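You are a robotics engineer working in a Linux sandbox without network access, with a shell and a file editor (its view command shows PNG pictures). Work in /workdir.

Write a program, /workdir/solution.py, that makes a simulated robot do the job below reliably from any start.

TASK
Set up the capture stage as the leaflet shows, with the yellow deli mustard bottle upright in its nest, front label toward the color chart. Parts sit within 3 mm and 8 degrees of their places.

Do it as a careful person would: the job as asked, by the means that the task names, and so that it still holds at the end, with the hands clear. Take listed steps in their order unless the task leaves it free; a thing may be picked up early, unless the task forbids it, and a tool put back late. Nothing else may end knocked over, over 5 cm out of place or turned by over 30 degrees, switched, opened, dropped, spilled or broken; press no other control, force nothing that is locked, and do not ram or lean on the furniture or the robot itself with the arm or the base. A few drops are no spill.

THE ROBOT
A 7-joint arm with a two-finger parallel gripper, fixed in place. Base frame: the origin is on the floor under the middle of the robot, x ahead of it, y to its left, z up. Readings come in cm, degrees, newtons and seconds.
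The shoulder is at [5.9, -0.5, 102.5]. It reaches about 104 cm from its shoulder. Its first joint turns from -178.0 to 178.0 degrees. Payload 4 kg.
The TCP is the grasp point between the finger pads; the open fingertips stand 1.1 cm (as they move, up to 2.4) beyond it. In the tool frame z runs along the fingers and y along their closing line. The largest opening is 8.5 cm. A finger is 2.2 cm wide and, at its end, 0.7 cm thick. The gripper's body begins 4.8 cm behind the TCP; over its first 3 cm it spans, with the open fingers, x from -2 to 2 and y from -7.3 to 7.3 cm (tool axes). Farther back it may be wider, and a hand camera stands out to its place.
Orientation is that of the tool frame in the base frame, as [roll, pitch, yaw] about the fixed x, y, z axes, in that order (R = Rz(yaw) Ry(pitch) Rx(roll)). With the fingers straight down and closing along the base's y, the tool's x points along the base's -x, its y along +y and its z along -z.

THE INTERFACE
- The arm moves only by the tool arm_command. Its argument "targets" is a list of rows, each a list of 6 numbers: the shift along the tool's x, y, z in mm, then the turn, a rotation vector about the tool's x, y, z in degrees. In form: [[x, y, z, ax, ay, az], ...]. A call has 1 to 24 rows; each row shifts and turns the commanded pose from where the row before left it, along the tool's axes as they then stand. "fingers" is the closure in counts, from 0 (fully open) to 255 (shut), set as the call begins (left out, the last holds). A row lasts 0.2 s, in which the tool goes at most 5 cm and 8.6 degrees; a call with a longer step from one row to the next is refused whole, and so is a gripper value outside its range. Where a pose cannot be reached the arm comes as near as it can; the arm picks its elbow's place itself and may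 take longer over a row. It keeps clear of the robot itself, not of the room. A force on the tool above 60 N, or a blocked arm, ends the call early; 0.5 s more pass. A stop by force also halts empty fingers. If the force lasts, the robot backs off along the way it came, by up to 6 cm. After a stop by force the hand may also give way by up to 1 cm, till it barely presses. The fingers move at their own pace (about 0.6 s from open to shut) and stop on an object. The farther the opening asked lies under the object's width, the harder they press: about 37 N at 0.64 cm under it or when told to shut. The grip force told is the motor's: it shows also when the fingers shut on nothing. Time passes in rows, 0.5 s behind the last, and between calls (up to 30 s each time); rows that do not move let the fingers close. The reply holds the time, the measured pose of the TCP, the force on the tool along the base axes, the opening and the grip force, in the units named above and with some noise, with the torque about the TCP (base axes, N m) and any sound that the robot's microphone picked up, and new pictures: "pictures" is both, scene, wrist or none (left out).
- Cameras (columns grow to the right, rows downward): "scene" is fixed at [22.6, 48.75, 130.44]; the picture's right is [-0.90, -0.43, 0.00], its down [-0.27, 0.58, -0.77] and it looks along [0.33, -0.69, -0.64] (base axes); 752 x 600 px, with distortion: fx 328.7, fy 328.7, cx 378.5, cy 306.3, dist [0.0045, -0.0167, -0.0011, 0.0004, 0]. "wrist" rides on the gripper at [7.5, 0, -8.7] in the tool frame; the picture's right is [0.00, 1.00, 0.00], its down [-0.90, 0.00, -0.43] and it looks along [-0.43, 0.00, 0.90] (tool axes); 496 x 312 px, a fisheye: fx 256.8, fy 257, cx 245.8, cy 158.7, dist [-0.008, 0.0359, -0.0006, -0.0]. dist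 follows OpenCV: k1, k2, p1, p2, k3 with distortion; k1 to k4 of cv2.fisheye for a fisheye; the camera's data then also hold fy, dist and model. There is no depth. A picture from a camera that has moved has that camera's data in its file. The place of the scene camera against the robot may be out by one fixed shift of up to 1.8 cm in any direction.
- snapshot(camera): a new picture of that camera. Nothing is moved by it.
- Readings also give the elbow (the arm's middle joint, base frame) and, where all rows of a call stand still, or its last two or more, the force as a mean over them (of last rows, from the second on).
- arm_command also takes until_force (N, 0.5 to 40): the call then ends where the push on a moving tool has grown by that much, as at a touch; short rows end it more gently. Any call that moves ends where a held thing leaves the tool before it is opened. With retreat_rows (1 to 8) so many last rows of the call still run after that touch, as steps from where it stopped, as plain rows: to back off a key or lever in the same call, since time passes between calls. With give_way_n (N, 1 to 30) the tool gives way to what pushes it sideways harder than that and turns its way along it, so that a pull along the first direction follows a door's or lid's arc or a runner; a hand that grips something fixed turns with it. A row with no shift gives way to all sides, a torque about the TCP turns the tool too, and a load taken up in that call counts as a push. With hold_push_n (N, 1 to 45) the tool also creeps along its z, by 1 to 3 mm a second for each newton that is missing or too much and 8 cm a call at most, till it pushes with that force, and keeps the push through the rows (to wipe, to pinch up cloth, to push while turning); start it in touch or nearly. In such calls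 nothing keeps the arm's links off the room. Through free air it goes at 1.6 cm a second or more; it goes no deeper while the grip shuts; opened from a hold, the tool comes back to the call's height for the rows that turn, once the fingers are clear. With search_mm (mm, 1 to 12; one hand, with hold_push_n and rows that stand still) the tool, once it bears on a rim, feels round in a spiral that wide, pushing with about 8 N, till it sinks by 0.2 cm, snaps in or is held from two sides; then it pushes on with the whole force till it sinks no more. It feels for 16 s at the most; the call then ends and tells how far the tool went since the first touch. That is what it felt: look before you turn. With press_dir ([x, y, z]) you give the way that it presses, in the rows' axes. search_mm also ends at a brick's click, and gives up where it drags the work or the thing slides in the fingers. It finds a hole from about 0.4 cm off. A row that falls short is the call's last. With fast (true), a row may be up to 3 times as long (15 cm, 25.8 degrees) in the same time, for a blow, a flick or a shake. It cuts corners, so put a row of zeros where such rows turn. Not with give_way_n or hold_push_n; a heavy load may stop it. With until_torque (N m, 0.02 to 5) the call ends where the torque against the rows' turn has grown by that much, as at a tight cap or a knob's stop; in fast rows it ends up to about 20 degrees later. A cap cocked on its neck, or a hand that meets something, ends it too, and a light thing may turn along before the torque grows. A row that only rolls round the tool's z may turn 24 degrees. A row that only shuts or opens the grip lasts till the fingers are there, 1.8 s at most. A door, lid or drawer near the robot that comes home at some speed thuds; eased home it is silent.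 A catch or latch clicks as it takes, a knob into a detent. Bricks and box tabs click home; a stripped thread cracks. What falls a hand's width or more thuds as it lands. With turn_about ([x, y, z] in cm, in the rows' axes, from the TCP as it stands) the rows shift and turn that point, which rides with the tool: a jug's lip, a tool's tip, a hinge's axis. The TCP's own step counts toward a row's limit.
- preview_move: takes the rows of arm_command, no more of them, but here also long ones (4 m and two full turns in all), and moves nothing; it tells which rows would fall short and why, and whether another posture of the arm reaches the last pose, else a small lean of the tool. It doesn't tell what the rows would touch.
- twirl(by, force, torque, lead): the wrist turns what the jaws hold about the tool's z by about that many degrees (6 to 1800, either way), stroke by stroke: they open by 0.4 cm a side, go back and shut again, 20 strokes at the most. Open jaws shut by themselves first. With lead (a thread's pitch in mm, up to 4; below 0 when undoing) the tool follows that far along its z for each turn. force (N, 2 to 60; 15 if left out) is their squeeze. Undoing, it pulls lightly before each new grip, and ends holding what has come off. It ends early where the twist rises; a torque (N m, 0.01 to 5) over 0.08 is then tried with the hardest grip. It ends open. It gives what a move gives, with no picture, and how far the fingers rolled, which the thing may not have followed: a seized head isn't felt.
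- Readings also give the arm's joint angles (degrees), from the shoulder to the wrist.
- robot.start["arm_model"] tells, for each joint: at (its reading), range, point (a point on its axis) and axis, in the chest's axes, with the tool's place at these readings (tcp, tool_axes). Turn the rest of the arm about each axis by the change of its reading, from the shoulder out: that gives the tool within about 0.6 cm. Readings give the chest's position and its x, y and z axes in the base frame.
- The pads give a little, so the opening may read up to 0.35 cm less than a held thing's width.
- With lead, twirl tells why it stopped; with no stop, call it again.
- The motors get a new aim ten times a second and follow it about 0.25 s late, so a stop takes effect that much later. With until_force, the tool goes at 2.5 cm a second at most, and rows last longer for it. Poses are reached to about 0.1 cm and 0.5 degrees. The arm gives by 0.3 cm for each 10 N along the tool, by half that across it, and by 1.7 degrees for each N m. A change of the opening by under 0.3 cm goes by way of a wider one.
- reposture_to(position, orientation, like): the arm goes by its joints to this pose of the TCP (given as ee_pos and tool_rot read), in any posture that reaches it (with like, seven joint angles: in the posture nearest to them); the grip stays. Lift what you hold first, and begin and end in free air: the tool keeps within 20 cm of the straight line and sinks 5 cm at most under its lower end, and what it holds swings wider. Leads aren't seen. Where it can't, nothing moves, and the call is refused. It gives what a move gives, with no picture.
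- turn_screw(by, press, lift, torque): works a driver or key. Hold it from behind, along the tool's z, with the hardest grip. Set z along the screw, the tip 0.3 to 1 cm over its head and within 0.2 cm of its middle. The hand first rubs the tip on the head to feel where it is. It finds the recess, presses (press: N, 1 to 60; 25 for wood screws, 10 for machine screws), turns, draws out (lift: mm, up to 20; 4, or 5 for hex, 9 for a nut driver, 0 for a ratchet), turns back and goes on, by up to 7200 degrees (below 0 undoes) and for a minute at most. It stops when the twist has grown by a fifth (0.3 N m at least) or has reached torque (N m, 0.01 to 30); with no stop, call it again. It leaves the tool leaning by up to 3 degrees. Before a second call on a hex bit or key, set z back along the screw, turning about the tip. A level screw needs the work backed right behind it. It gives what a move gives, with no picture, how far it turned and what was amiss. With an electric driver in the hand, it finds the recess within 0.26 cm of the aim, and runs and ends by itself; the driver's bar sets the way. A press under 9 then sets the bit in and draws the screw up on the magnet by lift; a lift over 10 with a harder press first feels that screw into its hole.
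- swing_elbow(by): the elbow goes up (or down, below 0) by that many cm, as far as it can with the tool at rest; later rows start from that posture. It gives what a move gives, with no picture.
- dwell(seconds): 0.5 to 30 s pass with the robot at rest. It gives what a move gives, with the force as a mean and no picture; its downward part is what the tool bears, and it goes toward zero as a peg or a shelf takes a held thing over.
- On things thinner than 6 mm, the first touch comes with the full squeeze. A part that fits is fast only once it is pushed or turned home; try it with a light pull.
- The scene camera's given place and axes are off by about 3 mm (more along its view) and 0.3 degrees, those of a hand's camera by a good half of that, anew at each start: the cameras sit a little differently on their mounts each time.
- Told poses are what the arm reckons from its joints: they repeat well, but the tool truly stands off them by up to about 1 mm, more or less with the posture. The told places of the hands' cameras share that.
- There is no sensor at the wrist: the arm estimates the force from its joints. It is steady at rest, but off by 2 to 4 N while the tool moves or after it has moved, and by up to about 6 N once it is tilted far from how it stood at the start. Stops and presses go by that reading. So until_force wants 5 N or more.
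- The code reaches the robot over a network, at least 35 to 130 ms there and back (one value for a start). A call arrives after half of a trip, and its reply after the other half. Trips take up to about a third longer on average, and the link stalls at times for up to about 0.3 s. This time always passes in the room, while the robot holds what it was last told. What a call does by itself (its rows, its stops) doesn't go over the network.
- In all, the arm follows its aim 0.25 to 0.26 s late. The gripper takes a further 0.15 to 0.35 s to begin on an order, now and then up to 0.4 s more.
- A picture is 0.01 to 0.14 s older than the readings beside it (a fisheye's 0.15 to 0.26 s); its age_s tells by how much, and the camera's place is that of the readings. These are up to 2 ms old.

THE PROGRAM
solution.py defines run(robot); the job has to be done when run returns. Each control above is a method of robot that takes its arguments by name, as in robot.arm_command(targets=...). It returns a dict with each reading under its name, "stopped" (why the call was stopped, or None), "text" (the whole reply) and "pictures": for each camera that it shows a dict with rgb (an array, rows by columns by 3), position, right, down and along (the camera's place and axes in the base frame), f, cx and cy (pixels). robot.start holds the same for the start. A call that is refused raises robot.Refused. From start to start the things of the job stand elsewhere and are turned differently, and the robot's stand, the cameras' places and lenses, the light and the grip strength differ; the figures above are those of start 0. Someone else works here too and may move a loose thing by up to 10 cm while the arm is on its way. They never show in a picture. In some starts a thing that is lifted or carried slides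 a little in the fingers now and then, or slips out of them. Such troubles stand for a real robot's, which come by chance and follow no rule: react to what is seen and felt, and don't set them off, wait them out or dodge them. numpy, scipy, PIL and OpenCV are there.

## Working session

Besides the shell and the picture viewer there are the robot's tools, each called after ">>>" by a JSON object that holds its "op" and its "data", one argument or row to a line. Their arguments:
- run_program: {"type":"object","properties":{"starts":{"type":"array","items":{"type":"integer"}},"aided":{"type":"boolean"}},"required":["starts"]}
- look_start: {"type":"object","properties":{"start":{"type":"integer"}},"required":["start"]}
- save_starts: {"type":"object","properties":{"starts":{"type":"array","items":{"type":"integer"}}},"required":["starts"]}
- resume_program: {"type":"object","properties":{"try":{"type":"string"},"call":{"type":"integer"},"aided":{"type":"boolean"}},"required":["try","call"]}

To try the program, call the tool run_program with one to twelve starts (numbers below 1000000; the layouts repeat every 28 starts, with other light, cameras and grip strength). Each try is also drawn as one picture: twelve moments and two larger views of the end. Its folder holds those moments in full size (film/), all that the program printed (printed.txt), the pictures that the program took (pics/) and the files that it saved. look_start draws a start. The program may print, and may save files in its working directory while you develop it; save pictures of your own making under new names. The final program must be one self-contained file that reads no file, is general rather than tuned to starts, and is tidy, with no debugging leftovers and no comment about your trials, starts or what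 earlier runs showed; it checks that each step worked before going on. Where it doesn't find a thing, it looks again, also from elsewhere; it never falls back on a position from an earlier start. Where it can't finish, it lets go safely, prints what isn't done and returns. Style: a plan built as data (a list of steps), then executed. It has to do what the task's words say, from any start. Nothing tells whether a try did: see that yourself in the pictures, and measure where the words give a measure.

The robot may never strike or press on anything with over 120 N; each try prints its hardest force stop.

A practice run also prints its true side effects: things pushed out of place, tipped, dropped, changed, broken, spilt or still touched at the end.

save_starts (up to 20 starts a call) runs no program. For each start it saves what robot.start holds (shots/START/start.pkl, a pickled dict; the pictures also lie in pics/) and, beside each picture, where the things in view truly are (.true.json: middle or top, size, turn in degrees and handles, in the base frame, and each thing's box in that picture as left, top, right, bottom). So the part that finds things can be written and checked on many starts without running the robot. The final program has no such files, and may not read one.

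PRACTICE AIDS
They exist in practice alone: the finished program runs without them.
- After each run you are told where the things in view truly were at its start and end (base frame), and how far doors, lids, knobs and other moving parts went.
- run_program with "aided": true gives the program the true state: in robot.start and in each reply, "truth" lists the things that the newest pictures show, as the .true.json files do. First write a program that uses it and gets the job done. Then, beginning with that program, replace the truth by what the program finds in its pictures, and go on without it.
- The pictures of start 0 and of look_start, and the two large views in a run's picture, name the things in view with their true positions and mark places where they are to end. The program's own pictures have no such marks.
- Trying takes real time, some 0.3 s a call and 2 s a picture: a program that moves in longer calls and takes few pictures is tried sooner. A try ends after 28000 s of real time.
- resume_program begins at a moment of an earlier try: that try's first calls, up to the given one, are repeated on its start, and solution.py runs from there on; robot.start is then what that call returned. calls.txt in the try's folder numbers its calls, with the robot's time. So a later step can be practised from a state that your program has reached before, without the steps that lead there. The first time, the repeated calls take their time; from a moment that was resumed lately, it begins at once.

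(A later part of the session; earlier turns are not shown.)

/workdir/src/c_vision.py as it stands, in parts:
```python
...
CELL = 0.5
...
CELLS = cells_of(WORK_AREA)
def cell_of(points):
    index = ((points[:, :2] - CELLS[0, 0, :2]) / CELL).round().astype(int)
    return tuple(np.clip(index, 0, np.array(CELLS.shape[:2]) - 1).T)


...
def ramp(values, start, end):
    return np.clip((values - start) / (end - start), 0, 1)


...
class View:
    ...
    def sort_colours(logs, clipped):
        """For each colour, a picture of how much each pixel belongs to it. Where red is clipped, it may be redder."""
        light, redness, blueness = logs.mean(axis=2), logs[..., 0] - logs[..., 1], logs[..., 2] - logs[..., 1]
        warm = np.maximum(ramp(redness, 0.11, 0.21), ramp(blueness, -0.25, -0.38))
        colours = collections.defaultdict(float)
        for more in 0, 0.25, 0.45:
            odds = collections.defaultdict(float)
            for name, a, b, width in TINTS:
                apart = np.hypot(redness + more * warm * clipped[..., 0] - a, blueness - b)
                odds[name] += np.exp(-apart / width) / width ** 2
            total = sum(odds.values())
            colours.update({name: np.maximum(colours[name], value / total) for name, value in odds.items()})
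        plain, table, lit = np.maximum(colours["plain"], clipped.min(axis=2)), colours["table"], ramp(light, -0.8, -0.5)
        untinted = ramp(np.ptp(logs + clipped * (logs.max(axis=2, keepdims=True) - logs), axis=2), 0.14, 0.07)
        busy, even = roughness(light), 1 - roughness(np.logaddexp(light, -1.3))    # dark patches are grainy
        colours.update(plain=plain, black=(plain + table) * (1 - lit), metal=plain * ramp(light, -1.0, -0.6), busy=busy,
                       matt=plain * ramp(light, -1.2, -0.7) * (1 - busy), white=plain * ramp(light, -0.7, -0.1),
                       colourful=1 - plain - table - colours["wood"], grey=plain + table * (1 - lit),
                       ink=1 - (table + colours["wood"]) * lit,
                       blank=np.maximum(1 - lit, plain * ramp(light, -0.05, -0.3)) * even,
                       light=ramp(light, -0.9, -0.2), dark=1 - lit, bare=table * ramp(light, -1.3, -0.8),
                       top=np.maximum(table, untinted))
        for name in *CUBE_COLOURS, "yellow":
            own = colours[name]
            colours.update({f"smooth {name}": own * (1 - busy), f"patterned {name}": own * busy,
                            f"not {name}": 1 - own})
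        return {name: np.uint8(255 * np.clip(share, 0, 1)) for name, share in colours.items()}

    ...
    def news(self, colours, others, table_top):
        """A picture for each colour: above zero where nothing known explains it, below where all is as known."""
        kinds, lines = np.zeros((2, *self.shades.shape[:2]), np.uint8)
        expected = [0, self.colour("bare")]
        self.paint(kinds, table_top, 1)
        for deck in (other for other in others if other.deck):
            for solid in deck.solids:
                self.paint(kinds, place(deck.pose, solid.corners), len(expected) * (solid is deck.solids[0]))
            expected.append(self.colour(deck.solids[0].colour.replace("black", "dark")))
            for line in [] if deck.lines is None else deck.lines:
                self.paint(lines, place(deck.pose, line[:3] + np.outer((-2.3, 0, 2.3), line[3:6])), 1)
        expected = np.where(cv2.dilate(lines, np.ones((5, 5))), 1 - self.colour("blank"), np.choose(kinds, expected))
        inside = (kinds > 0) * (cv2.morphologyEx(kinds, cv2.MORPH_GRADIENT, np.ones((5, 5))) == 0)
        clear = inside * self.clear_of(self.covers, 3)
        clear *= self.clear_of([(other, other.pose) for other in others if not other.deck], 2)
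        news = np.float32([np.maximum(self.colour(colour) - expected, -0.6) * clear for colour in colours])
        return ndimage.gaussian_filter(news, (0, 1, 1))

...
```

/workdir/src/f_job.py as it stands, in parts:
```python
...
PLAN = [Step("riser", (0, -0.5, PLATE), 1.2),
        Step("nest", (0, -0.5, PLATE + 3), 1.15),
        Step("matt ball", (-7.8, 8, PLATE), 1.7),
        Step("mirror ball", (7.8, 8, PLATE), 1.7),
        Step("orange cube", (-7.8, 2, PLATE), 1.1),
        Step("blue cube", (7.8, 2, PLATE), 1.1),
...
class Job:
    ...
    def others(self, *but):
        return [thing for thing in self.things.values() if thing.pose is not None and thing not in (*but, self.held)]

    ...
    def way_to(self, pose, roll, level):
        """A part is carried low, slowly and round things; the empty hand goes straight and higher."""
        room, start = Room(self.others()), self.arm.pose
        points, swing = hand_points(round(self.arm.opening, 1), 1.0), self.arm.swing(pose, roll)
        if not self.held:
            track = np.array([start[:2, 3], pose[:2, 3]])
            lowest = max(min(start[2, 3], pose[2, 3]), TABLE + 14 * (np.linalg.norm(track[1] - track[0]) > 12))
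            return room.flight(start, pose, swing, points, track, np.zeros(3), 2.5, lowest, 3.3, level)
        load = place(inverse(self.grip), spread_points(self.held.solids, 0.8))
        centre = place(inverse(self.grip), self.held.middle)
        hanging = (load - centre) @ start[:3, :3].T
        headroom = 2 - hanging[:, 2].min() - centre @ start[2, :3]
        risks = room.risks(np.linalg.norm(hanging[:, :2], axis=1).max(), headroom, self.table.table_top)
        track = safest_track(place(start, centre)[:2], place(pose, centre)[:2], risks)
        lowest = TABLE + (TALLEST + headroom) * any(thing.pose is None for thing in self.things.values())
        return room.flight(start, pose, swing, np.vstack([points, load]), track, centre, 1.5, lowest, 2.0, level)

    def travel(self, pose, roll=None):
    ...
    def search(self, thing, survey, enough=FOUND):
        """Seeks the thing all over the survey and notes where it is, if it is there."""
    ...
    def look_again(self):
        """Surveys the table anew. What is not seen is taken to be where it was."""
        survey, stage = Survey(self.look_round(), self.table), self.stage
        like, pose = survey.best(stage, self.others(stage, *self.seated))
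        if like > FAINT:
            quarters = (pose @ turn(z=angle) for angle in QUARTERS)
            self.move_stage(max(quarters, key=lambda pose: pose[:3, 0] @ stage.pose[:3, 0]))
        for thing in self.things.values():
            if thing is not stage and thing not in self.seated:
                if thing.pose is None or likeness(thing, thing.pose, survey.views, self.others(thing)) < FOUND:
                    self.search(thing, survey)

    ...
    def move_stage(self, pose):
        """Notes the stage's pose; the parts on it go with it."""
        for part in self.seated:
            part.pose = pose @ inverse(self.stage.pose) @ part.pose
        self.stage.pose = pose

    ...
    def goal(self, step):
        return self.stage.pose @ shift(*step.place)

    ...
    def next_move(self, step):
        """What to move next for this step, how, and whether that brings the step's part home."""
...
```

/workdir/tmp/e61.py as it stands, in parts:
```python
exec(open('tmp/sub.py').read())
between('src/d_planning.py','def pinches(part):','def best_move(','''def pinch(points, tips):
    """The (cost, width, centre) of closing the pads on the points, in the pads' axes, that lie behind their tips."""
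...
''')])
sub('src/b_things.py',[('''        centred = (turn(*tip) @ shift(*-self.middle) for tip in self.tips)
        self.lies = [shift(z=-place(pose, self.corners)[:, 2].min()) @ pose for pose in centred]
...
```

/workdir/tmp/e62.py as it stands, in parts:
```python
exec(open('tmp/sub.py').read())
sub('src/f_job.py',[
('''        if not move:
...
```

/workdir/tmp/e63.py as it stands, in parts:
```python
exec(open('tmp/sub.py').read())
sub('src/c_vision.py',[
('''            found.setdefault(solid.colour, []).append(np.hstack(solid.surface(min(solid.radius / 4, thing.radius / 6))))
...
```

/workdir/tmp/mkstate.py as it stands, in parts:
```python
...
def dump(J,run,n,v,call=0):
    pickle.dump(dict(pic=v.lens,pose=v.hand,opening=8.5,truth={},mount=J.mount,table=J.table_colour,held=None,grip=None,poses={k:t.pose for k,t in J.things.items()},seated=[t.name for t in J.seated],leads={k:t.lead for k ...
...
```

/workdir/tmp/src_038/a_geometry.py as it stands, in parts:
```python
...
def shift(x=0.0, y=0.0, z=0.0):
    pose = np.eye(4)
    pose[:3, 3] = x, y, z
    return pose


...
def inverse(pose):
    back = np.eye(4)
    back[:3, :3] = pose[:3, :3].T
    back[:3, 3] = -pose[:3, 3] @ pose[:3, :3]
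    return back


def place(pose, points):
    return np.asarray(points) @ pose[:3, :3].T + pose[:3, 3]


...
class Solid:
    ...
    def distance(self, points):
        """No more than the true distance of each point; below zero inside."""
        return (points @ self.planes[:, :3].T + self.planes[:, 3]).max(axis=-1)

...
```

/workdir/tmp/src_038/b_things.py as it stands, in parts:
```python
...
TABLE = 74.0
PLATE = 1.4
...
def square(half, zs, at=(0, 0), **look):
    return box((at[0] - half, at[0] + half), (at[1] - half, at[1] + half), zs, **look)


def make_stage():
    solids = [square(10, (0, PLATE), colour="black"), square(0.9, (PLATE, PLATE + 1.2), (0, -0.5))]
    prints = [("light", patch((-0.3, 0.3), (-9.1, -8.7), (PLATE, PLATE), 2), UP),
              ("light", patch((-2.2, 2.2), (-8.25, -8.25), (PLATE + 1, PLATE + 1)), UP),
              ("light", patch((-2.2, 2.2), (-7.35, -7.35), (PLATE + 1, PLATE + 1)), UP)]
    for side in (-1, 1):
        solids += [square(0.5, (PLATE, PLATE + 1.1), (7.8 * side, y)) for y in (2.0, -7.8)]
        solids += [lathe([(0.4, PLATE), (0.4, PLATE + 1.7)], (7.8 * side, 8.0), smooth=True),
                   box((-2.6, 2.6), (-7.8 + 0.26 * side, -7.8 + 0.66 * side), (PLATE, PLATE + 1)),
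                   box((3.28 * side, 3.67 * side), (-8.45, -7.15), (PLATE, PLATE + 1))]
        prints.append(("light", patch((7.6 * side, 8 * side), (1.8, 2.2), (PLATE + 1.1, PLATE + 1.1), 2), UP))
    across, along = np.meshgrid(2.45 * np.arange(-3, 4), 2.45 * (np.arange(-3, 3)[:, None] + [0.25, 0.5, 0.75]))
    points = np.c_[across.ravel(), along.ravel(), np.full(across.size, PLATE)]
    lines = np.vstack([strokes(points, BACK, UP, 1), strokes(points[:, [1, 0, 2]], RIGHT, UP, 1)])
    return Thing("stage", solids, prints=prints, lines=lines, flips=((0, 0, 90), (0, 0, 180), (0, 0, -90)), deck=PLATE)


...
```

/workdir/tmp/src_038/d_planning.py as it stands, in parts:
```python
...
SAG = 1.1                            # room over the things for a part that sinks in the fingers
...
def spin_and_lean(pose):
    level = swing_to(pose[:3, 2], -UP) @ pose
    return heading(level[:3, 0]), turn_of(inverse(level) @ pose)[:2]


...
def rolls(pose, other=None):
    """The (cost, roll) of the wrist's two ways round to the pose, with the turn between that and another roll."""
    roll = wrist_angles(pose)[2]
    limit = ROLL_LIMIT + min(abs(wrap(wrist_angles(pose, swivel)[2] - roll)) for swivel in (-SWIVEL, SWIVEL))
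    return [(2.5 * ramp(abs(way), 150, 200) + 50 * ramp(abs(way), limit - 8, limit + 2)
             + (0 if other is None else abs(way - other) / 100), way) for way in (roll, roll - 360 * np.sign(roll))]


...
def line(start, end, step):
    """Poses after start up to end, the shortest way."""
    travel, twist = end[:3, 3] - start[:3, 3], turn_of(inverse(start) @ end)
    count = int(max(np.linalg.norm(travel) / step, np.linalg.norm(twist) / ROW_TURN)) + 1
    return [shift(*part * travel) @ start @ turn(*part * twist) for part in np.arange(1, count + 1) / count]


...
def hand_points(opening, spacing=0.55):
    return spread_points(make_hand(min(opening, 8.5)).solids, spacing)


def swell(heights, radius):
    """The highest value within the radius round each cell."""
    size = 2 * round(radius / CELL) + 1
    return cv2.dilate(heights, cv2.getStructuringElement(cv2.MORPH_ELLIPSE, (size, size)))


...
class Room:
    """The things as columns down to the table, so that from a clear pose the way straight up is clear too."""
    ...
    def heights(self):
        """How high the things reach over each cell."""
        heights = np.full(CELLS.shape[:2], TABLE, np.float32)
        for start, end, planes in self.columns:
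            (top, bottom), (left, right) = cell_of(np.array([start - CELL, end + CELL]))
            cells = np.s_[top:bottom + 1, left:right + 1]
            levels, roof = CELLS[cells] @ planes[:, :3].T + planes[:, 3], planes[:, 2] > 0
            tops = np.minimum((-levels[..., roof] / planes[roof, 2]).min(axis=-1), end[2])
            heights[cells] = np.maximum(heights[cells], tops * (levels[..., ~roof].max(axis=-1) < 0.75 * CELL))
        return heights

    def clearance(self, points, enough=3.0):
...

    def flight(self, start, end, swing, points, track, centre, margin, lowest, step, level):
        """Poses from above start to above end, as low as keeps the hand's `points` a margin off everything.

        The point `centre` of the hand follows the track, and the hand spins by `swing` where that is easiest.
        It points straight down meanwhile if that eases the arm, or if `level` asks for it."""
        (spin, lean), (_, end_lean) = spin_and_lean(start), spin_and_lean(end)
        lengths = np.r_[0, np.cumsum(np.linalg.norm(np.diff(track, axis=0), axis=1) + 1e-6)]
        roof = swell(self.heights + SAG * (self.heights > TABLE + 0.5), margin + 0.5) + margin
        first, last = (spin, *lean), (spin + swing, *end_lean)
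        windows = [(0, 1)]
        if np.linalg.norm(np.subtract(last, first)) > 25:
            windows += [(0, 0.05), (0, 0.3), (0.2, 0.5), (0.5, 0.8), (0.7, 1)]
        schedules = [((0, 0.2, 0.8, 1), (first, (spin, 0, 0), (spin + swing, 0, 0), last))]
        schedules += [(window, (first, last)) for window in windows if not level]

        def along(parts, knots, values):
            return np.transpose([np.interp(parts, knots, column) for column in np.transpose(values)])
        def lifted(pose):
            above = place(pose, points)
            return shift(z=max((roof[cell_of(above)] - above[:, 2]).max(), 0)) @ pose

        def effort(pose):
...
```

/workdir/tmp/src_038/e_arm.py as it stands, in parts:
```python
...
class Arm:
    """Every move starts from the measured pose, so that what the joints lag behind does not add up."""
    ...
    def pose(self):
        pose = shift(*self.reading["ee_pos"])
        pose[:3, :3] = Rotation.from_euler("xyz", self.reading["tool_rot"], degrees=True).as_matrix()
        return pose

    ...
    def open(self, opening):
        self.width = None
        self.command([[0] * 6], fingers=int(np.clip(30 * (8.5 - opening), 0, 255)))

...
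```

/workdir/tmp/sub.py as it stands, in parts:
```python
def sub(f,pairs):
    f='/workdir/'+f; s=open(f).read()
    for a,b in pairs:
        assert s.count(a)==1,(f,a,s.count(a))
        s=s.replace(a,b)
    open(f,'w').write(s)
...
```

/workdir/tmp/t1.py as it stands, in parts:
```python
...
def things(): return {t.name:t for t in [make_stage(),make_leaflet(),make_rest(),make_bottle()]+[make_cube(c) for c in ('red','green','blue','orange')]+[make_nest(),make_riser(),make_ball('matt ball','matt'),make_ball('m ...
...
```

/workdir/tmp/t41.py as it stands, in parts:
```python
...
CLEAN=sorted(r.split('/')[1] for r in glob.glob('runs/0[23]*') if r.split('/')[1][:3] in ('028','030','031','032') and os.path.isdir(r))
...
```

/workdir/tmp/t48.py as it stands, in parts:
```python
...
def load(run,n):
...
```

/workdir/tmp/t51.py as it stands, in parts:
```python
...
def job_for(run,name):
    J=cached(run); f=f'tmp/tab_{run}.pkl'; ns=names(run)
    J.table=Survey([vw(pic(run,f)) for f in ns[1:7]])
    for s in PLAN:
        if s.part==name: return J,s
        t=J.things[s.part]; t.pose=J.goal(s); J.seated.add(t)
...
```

```bash
cd /workdir && cat > tmp/e64.py <<'EOF'
exec(open('tmp/sub.py').read())
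sub('src/b_things.py',[('square(10, (0, PLATE), colour="black")','square(10, (0, PLATE), colour="slate")')])
sub('src/c_vision.py',[('replace("black", "dark")','replace("slate", "dark")'),
('''                       top=np.maximum(table, untinted))''','''                       slate=(plain + table) * ramp(light, -0.3, -0.55), top=np.maximum(table, untinted))''')])
sub('src/f_job.py',[('''            self.move_stage(max(quarters, key=lambda pose: pose[:3, 0] @ stage.pose[:3, 0]))
''','''            self.move_stage(max(quarters, key=lambda pose: pose[:3, 0] @ stage.pose[:3, 0]))
        if not self.seated:
            self.search(stage, survey)
''')])
EOF
python3 tmp/e64.py; export OMP_NUM_THREADS=1 OPENBLAS_NUM_THREADS=1; (timeout 570 python3 tmp/t58.py 0 > tmp/p0.txt 2>&1 & timeout 570 python3 tmp/t58.py 1 > tmp/p1.txt 2>&1; wait); cat tmp/p0.txt tmp/p1.txt | sort -k3 | head -5;  cat tmp/p0.txt tmp/p1.txt | awk '{for(i=1;i<=NF;i++){if(NR==1||$i+0>M[i])M[i]=$i+0; if(NR==1||$i+0<m[i])m[i]=$i+0}}END{for(i=3;i<=NF;i++)printf "%s..%s ",m[i],M[i]; print NR}'; python3 - <<'EOF'
import glob
print([f.split('/')[-1][:3] for f in sorted(glob.glob('/workdir/runs/039_start152/pics/*_wrist.png'))][30:50])
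EOF
python3 tmp/sheet.py 039_start152 38 46
```

```text
032_start128 stage 0.51 alt 0.46 lead 0.51 coarse 0.5 1 | one 0.65 0.0 0 coarse 0.5 1 | 0.72 0.47 0.63 5s
039_start152 stage 0.59 alt 0.49 lead 0.55 coarse 0.5 0 | one 0.66 0.0 0 coarse 0.4 0 | 0.74 0.56 0.63 5s
031_start121 stage 0.59 alt 0.50 lead 0.51 coarse 0.4 2 | one 0.71 0.0 0 coarse 0.6 3 | 0.81 0.56 0.58 5s
039_start158 stage 0.59 alt 0.51 lead 0.49 coarse 0.3 0 | one 0.70 0.0 0 coarse 0.3 0 | 0.79 0.62 0.70 3s
032_start125 stage 0.61 alt 0.49 lead 0.31 coarse 0.4 1 | one 0.74 0.0 0 coarse 0.4 1 | 0.75 0.63 0.66 4s
0.51..0.87 0..0 0.46..0.64 0..0 0.31..0.72 0..0 0..0.6 0..4 0..0 0..0 0.65..0.93 0..0.1 0..0 0..0 0..0.6 0..4 0..0 0.61..0.88 0.47..0.78 0.56..0.84 2..6 70
['137', '144', '148', '150', '158', '168', '175', '180', '182', '190', '196', '203', '209', '211', '218', '226', '233', '244', '247', '251']
```

View /workdir/tmp/a.png

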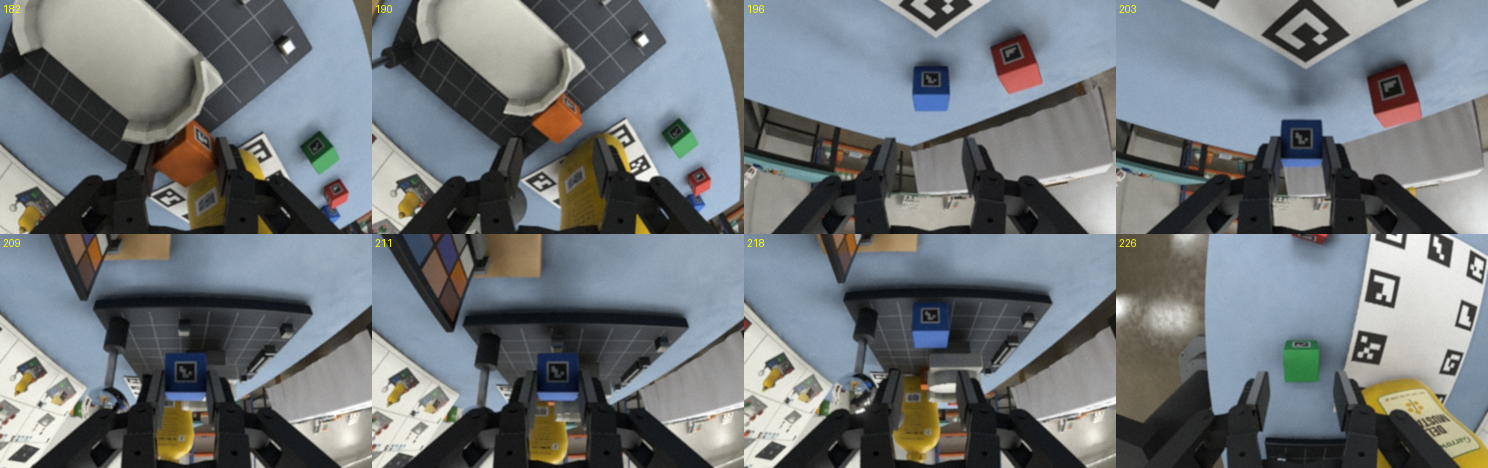

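```bash
cd /workdir && sed -n 228,246p runs/039_start152/calls.txt | cut -c1-200; cat > tmp/t60.py <<'EOF'
exec(open('tmp/t51.py').read().split("if __name__=='__main__' and")[0])
run='039_start152'; J,step=job_for(run,'green cube'); t=J.things['green cube']
m=J.next_move(step)[1]; v=vw(pic(run,'233')); print('hand',v.hand[:3,3],spin_and_lean(v.hand),(t.pose@m.grip)[:3,3],spin_and_lean(t.pose@m.grip),spin_and_lean(m.goal@m.grip))
class A: pose=shift(z=2.2)@t.pose@m.grip; opening=3.0; roll=m.roll; swing=Arm.swing
J.arm=A(); J.held=t; J.grip=m.grip; goal=shift(z=step.depth+2.5)@m.goal@m.grip
way=J.way_to(goal,min(rolls(goal,m.roll))[1],False)
edge=ndimage.distance_transform_edt(J.table.table_top)*CELL; H=Room(J.others()).heights
for p in way:
    c=place(p@inverse(m.grip),t.middle); print(c,'bottom %.1f'%(c[2]-1.5-TABLE),'edge %.1f'%edge[cell_of(c[None])][0],'below %.1f'%(H[cell_of(c[None])][0]-TABLE),round(spin_and_lean(p)[0]))
print([ (k,place(o.pose,o.middle)) for k,o in J.things.items() if o.pose is not None and o.deck])
for f in '244','247': print(f,vw(pic(run,f)).hand[:3,3])
EOF
python3 tmp/t60.py; ls runs/039_start152/film
```

```text
228 456.7 s arm_command
229 458.7 s arm_command
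230 459.5 s arm_command
231 461.7 s arm_command
232 462.5 s arm_command
233 465.6 s arm_command
234 466.3 s arm_command
235 469.5 s arm_command
236 470.3 s arm_command
237 472.3 s arm_command
238 473.1 s arm_command
239 475.6 s arm_command
240 476.4 s arm_command
241 478.9 s arm_command
242 480.7 s arm_command
243 481.5 s arm_command
244 483.4 s arm_command
245 484.1 s arm_command
246 487.6 s arm_command
hand [44.51 43.55 79.18] (np.float64(96.36740843888992), array([0.11, 5.09])) [44.4  43.51 76.97] (np.float64(96.02146740032073), array([0., 5.])) (np.float64(94.135498954111), array([0., 5.]))
[44.39 43.63 81.79] bottom 6.3 edge 9.5 below 0.0 96
[42.58 44.   81.79] bottom 6.3 edge 7.5 below 0.0 96
[41.38 42.76 80.29] bottom 4.8 edge 6.5 below 0.0 96
[40.51 41.01 78.79] bottom 3.3 edge 5.5 below 0.0 96
[40.   39.17 77.86] bottom 2.4 edge 5.0 below 0.0 96
[40.35 37.3  79.36] bottom 3.9 edge 5.5 below 0.0 96
[41.23 35.54 80.53] bottom 5.0 edge 6.0 below 0.0 96
[42.   33.77 80.67] bottom 5.2 edge 7.0 below 0.0 95
[42.   31.81 80.7 ] bottom 5.2 edge 7.0 below 1.4 95
[42.   29.85 80.7 ] bottom 5.2 edge 7.0 below 1.4 95
[42.   27.89 80.7 ] bottom 5.2 edge 7.0 below 1.4 95
[42.   25.93 80.7 ] bottom 5.2 edge 7.0 below 1.4 95
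[42.   23.97 81.38] bottom 5.9 edge 7.0 below 1.4 94
[42.   22.01 82.88] bottom 7.4 edge 7.0 below 1.4 94
[42.87 20.26 84.38] bottom 8.9 edge 8.0 below 1.4 94
[43.75 18.5  84.38] bottom 8.9 edge 8.5 below 2.4 94
[44.19 16.62 84.38] bottom 8.9 edge 9.0 below 1.4 94
[44.47 14.68 84.37] bottom 8.9 edge 9.7 below 2.5 94
[('stage', array([51.69, 23.02, 75.56])), ('marker board', array([57.1 , 47.86, 74.2 ])), ('parts rest', array([59.03, -1.89, 74.45]))]
244 [42.32 17.21 92.54]
247 [41.6  12.47 90.92]
00_0s.png
01_30s.png
02_88s.png
03_114s.png
04_150s.png
05_187s.png
06_244s.png
07_308s.png
08_388s.png
09_479s.png
10_636s.png
11_774s.png
```

```bash
cd /workdir && cat tmp/base.py | head -8; cat > tmp/t61.py <<'EOF'
# carry routes on all layouts: drop heights and nearness to the edge
exec(open('tmp/t51.py').read().split("if __name__=='__main__' and")[0])
import collections
out=collections.defaultdict(list); K=int(sys.argv[1]); clear=[]
for run in (CLEAN[:28]+['039_start152'])[K::2]:
    J,_=job_for(run,'riser'); edge=ndimage.distance_transform_edt(J.table.table_top)*CELL; J.find=lambda p: None
    if any(t.pose is None for t in J.things.values()): continue
    for step in PLAN:
        t=J.things[step.part]; f=f'tmp/mv_{run}_{step.part}.pkl'
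        if not os.path.exists(f):
            try: who,m,final=J.next_move(step); pickle.dump((who is t and final,m.grip,m.width,m.roll,m.goal),open(f,'wb'))
            except Trouble: pickle.dump((False,0,0,0,0),open(f,'wb'))
        ok,grip,width,roll,mg=pickle.load(open(f,'rb'))
        if ok:
            class A: pose=shift(z=2.2)@t.pose@grip; opening=width; swing=Arm.swing
            A.roll=roll; J.arm=A(); J.held=t; J.grip=grip; goal=shift(z=step.depth+2.5)@mg@grip
            way=J.way_to(goal,min(rolls(goal,roll))[1],False); room=Room(J.others()); H=room.heights
            full=line(A.pose,way[0],2)+way+line(way[-1],goal,2)
            P=[p@inverse(grip) for p in full]; c=np.array([place(p,t.middle) for p in P]); low=np.array([place(p,t.corners)[:,2].min() for p in P])-TABLE
            uneven=swell(H,2)[cell_of(c)]-TABLE>0.5; e=edge[cell_of(c)]+1
            risk=np.exp(-e/((0.35+0.3*uneven)*low+0.7))
            out[step.part].append((len(full),low.mean(),low.max(),risk.sum(),risk.mean(),e.min()))
            clear.append(min(room.clearance(place(p,hand_points(round(width,1)))) for p in way[1:-1]))
            J.held=None
        t.pose=J.goal(step); J.seated.add(t)
pickle.dump((dict(out),clear),open(f'tmp/routes{K}.pkl','wb'))
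EOF
cat > tmp/routes.sh <<'EOF'
export OMP_NUM_THREADS=1 OPENBLAS_NUM_THREADS=1; (timeout 570 python3 tmp/t61.py 0 & timeout 570 python3 tmp/t61.py 1; wait)
python3 - <<'E'
import pickle,numpy as np
np.set_printoptions(precision=3,suppress=True)
A=[pickle.load(open(f'tmp/routes{K}.pkl','rb')) for K in (0,1)]; tot=0
for k in A[0][0]:
    v=np.array(A[0][0][k]+A[1][0][k]); print(k.ljust(12),len(v),'rows, mean h, max h, risk sum, risk mean, min edge',v.mean(0)); tot+=v.mean(0)[3]
print('total',tot,'clearance',np.percentile(A[0][1]+A[1][1],[0,5,50]))
E
EOF
time bash tmp/routes.sh
```

```text
import pickle,glob,time
for f in sorted(glob.glob(__import__('os').environ.get('SRC','src')+'/*.py')): exec(compile(open(f).read(),f,'exec'))
NAMES={'capture stage':'stage','riser block':'riser','bottle nest':'nest','deli mustard bottle':'bottle','color chart':'chart','matt reference ball':'matt ball','mirror reference ball':'mirror ball','plywood parts rest':'parts rest','small marker board':'marker board','capture stage leaflet':'leaflet',**{f'{c} marker cube':f'{c} cube' for c in ('red','green','blue','orange')}}
def tpose(t): return shift(*t['centre'][:2],t['foot_top_z'][0])@turn(z=t['yaw'])
GOOD=(0,5,8,9,11,13,14,17,21,22)
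def ld(s,n,run='011'): return pickle.load(open(f'runs/{run}_start{s}/{n}.pkl','rb'))
riser        28 rows, mean h, max h, risk sum, risk mean, min edge [23.321  4.522  6.2    0.359  0.018 11.179]
nest         28 rows, mean h, max h, risk sum, risk mean, min edge [16.357  6.362  8.393  0.562  0.033 10.286]
matt ball    28 rows, mean h, max h, risk sum, risk mean, min edge [27.75   3.182  6.076  0.15   0.005 16.527]
mirror ball  26 rows, mean h, max h, risk sum, risk mean, min edge [18.962  3.446  6.079  0.125  0.006 15.16 ]
blue cube    27 rows, mean h, max h, risk sum, risk mean, min edge [30.     6.731 12.027  1.66   0.057  7.449]
green cube   28 rows, mean h, max h, risk sum, risk mean, min edge [24.25   4.783  7.29   1.192  0.049  7.946]
red cube     28 rows, mean h, max h, risk sum, risk mean, min edge [16.179  3.925  6.342  1.011  0.056  6.518]
bottle       27 rows, mean h, max h, risk sum, risk mean, min edge [22.37   7.629 10.462  0.829  0.04  18.29 ]
chart        28 rows, mean h, max h, risk sum, risk mean, min edge [27.321  5.168 10.72   1.873  0.068  7.218]
orange cube  24 rows, mean h, max h, risk sum, risk mean, min edge [21.083  7.477 12.465  1.317  0.061  9.083]
total 9.077673564950477 clearance [0.747 1.452 2.989]
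real	4m23.926s
user	8m10.594s
sys	0m0.793s
```

```bash
cd /workdir && cat > tmp/e65.py <<'EOF'
exec(open('tmp/sub.py').read())
sub('src/d_planning.py',[
('''    def flight(self, start, end, swing, points, track, centre, margin, lowest, step, level):
        """Poses from above start to above end, as low as keeps the hand's `points` a margin off everything.

        The point `centre` of the hand follows the track, and the hand spins by `swing` where that is easiest.
''','''    def roof(self, margin, sag=0.0):
        """The least height over each cell for a point that is to keep the margin, though it may sag toward things."""
        return swell(self.heights + sag * (self.heights > TABLE + 0.5), margin) + margin

    @staticmethod
    def flight(start, end, swing, bodies, track, centre, lowest, step, level):
        """Poses from above start to above end, as low as keeps each of the (points, roof) `bodies` over its roof.

        The point `centre` of the hand follows the track, and the hand spins by `swing` where that is easiest.
'''),
('''        roof = swell(self.heights + SAG * (self.heights > TABLE + 0.5), margin + 0.5) + margin
''',''),
('''            above = place(pose, points)
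            return shift(z=max((roof[cell_of(above)] - above[:, 2]).max(), 0)) @ pose
''','''            placed = ((place(pose, points), roof) for points, roof in bodies)
            return shift(z=max(0, *((roof[cell_of(points)] - points[:, 2]).max() for points, roof in placed))) @ pose
''')])
sub('src/f_job.py',[
('room.flight(start, pose, swing, points, track, np.zeros(3), 2.5, lowest, 3.3, level)','room.flight(start, pose, swing, [(points, room.roof(3.0))], track, np.zeros(3), lowest, 3.3, level)'),
('''        return room.flight(start, pose, swing, np.vstack([points, load]), track, centre, 1.5, lowest, 2.0, level)
''','''        bodies = [(points, room.roof(1.3)), (load, room.roof(1.4, SAG))]
        return room.flight(start, pose, swing, bodies, track, centre, lowest, 2.0, level)
''')])
EOF
python3 tmp/e65.py; time bash tmp/routes.sh
```

```text
riser        28 rows, mean h, max h, risk sum, risk mean, min edge [23.25   4.24   5.77   0.307  0.016 11.179]
nest         28 rows, mean h, max h, risk sum, risk mean, min edge [16.107  6.014  8.203  0.504  0.031 10.286]
matt ball    28 rows, mean h, max h, risk sum, risk mean, min edge [27.679  2.957  5.853  0.134  0.005 16.527]
mirror ball  26 rows, mean h, max h, risk sum, risk mean, min edge [18.962  3.186  5.873  0.116  0.005 15.16 ]
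blue cube    27 rows, mean h, max h, risk sum, risk mean, min edge [28.815  5.857 10.158  1.334  0.047  7.449]
green cube   28 rows, mean h, max h, risk sum, risk mean, min edge [23.464  4.033  5.844  0.845  0.036  7.946]
red cube     28 rows, mean h, max h, risk sum, risk mean, min edge [15.679  3.418  5.308  0.825  0.046  6.518]
bottle       27 rows, mean h, max h, risk sum, risk mean, min edge [22.333  7.254 10.276  0.778  0.038 18.29 ]
chart        28 rows, mean h, max h, risk sum, risk mean, min edge [25.321  3.814  7.129  1.062  0.042  7.254]
orange cube  24 rows, mean h, max h, risk sum, risk mean, min edge [19.875  6.452 10.626  0.964  0.047  9.083]
total 6.867667324152481 clearance [0.475 1.163 2.73 ]
real	0m29.583s
user	0m54.339s
sys	0m1.274s
```

```bash
cd /workdir && python3 - <<'EOF'
s=open('tmp/t61.py').read()
s=s.replace("            J.held=None\n","""            if clear[-1]<0.8 and os.environ.get('V'):
                k=1+int(np.argmin([room.clearance(place(p,hand_points(round(width,1)))) for p in way[1:-1]])); q=place(way[k],hand_points(round(width,1)))
                o=min(J.others(),key=lambda o:Room([o]).clearance(q)); d=o.distance(o.pose,q); print(run,step.part,round(clear[-1],2),k,len(way),o.name,round(d.min(),2),hand_points(round(width,1))[d.argmin()],'ends',round(room.clearance(place(way[0],hand_points(round(width,1)))),2),round(room.clearance(place(way[-1],hand_points(round(width,1)))),2))
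            J.held=None
""")
open('tmp/t61.py','w').write(s)
EOF
V=1 bash tmp/routes.sh | grep -v rows; grep -n "edge" src/d_planning.py
```

```text
028_start103 green cube 0.62 25 33 nest 0.5 [ 1.22 -4.31 -2.02] ends 3.0 2.01
030_start111 blue cube 0.5 7 20 nest 0.44 [ 8.64 -0.99 -8.01] ends 2.94 2.06
031_start119 blue cube 0.55 12 27 nest 0.51 [ 8.8   0.08 -8.07] ends 2.61 2.06
030_start108 blue cube 0.47 6 21 nest 0.47 [ 8.51  0.49 -8.07] ends 3.0 2.06
030_start108 green cube 0.66 17 25 nest 0.66 [ 1.4  -4.52 -2.23] ends 3.0 1.92
030_start108 red cube 0.79 9 13 nest 0.79 [ 1.22  4.31 -2.02] ends 3.0 1.92
031_start120 green cube 0.78 10 16 nest 0.78 [ 1.1  -1.5   2.37] ends 3.0 3.0
032_start126 orange cube 0.78 10 18 nest 0.78 [0.85 1.63 2.37] ends 2.42 2.06
total 6.867667324152481 clearance [0.475 1.163 2.73 ]
156:        """For each cell, how bad it is to carry a part there: over things, high up, near an edge or hardly in reach."""
158:        edge = ndimage.distance_transform_edt(table_top) * CELL
160:        return (1 + 2 * (below > 0.2) + np.maximum(below, beside) / 1.5 + 4 * ramp(edge, 10, 2)
```

```bash
cd /workdir && cat > tmp/e66.py <<'EOF'
exec(open('tmp/sub.py').read())
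sub('src/d_planning.py',[
('''            levels, roof = CELLS[cells] @ planes[:, :3].T + planes[:, 3], planes[:, 2] > 0
            tops = np.minimum((-levels[..., roof] / planes[roof, 2]).min(axis=-1), end[2])
            heights[cells] = np.maximum(heights[cells], tops * (levels[..., ~roof].max(axis=-1) < 0.75 * CELL))
''','''            levels = CELLS[cells] @ planes[:, :3].T + planes[:, 3] - 0.75 * CELL * np.hypot(*planes[:, :2].T)
            roof = planes[:, 2] > 0
            tops = np.minimum((-levels[..., roof] / planes[roof, 2]).min(axis=-1), end[2])
            heights[cells] = np.maximum(heights[cells], tops * (levels[..., ~roof].max(axis=-1) < 0))
''')])
EOF
python3 tmp/e66.py; V=1 bash tmp/routes.sh | tail -14; cp src/d_planning.py tmp/d_keep.py
for v in '6 * ramp(edge, 12, 2)' '(4 + np.maximum(below, beside)) * ramp(edge, 12, 2)' '12 * ramp(edge, 14, 2) ** 2' '(10 + 2 * np.maximum(below, beside)) * ramp(edge, 14, 2) ** 2'; do python3 - "$v" <<'EOF'
import sys
s=open('/workdir/tmp/d_keep.py').read().replace('4 * ramp(edge, 10, 2)',sys.argv[1]); open('/workdir/src/d_planning.py','w').write(s)
EOF
echo "== $v"; bash tmp/routes.sh | egrep 'cube|chart|total' | sed 's/rows, mean h, max h, risk sum, risk mean, min edge//'; done; cp tmp/d_keep.py src/d_planning.py
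```

```text
030_start108 green cube 0.66 17 25 nest 0.66 [ 1.4  -4.52 -2.23] ends 3.0 1.92
030_start108 red cube 0.79 9 13 nest 0.79 [ 1.22  4.31 -2.02] ends 3.0 1.92
032_start126 orange cube 0.78 10 18 nest 0.78 [0.85 1.63 2.37] ends 2.42 2.48
riser        28 rows, mean h, max h, risk sum, risk mean, min edge [23.393  4.242  5.818  0.31   0.016 11.179]
nest         28 rows, mean h, max h, risk sum, risk mean, min edge [16.143  6.051  8.206  0.511  0.031 10.286]
matt ball    28 rows, mean h, max h, risk sum, risk mean, min edge [27.286  3.026  5.92   0.135  0.005 16.527]
mirror ball  26 rows, mean h, max h, risk sum, risk mean, min edge [18.962  3.186  5.873  0.116  0.005 15.16 ]
blue cube    27 rows, mean h, max h, risk sum, risk mean, min edge [28.963  6.02  10.584  1.396  0.049  7.444]
green cube   28 rows, mean h, max h, risk sum, risk mean, min edge [23.571  4.128  5.857  0.87   0.037  7.946]
red cube     28 rows, mean h, max h, risk sum, risk mean, min edge [15.643  3.45   5.361  0.84   0.046  6.518]
bottle       27 rows, mean h, max h, risk sum, risk mean, min edge [22.333  7.303 10.346  0.794  0.038 18.29 ]
chart        28 rows, mean h, max h, risk sum, risk mean, min edge [25.464  4.001  8.04   1.176  0.047  7.182]
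orange cube  24 rows, mean h, max h, risk sum, risk mean, min edge [20.25   6.804 11.164  1.097  0.053  9.062]
total 7.243036173553121 clearance [0.475 1.124 2.756]
== 6 * ramp(edge, 12, 2)
blue cube    27  [27.63   6.6   10.613  1.387  0.05   7.611]
green cube   28  [23.071  4.474  6.138  0.863  0.037  8.607]
red cube     28  [15.286  3.793  5.715  0.567  0.037  7.143]
chart        28  [25.     5.297  8.76   1.341  0.054  9.807]
orange cube  24  [19.708  7.506 11.993  1.152  0.057 10.   ]
total 7.165059452107728 clearance [0.398 0.908 2.763]
== (4 + np.maximum(below, beside)) * ramp(edge, 12, 2)
blue cube    27  [28.111  6.21  10.612  1.67   0.055  7.278]
green cube   28  [23.821  3.943  5.973  1.278  0.048  7.446]
red cube     28  [15.643  3.462  5.36   0.832  0.046  6.607]
chart        28  [26.607  3.517  8.148  1.217  0.045  6.161]
orange cube  24  [20.042  6.952 11.427  1.072  0.052  9.146]
total 7.958036526643295 clearance [0.372 0.962 2.734]
== 12 * ramp(edge, 14, 2) ** 2
blue cube    27  [27.481  6.641 10.614  1.366  0.05   7.769]
green cube   28  [22.964  4.485  6.093  0.828  0.036  8.607]
red cube     28  [15.5    3.86   5.784  0.603  0.038  7.161]
chart        28  [24.571  5.602  8.918  1.308  0.053 10.982]
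orange cube  24  [19.792  7.538 12.028  1.173  0.057 10.021]
total 7.223899835379113 clearance [0.503 0.894 2.774]
== (10 + 2 * np.maximum(below, beside)) * ramp(edge, 14, 2) ** 2
blue cube    27  [27.704  6.804 11.036  1.318  0.047  8.224]
green cube   28  [23.143  4.553  6.314  0.891  0.038  8.679]
red cube     28  [15.464  3.789  5.718  0.579  0.037  7.125]
chart        28  [26.464  7.355 12.489  2.182  0.084 11.893]
orange cube  24  [19.792  7.526 12.025  1.166  0.057 10.021]
total 7.971061686752431 clearance [0.503 0.947 2.735]
```

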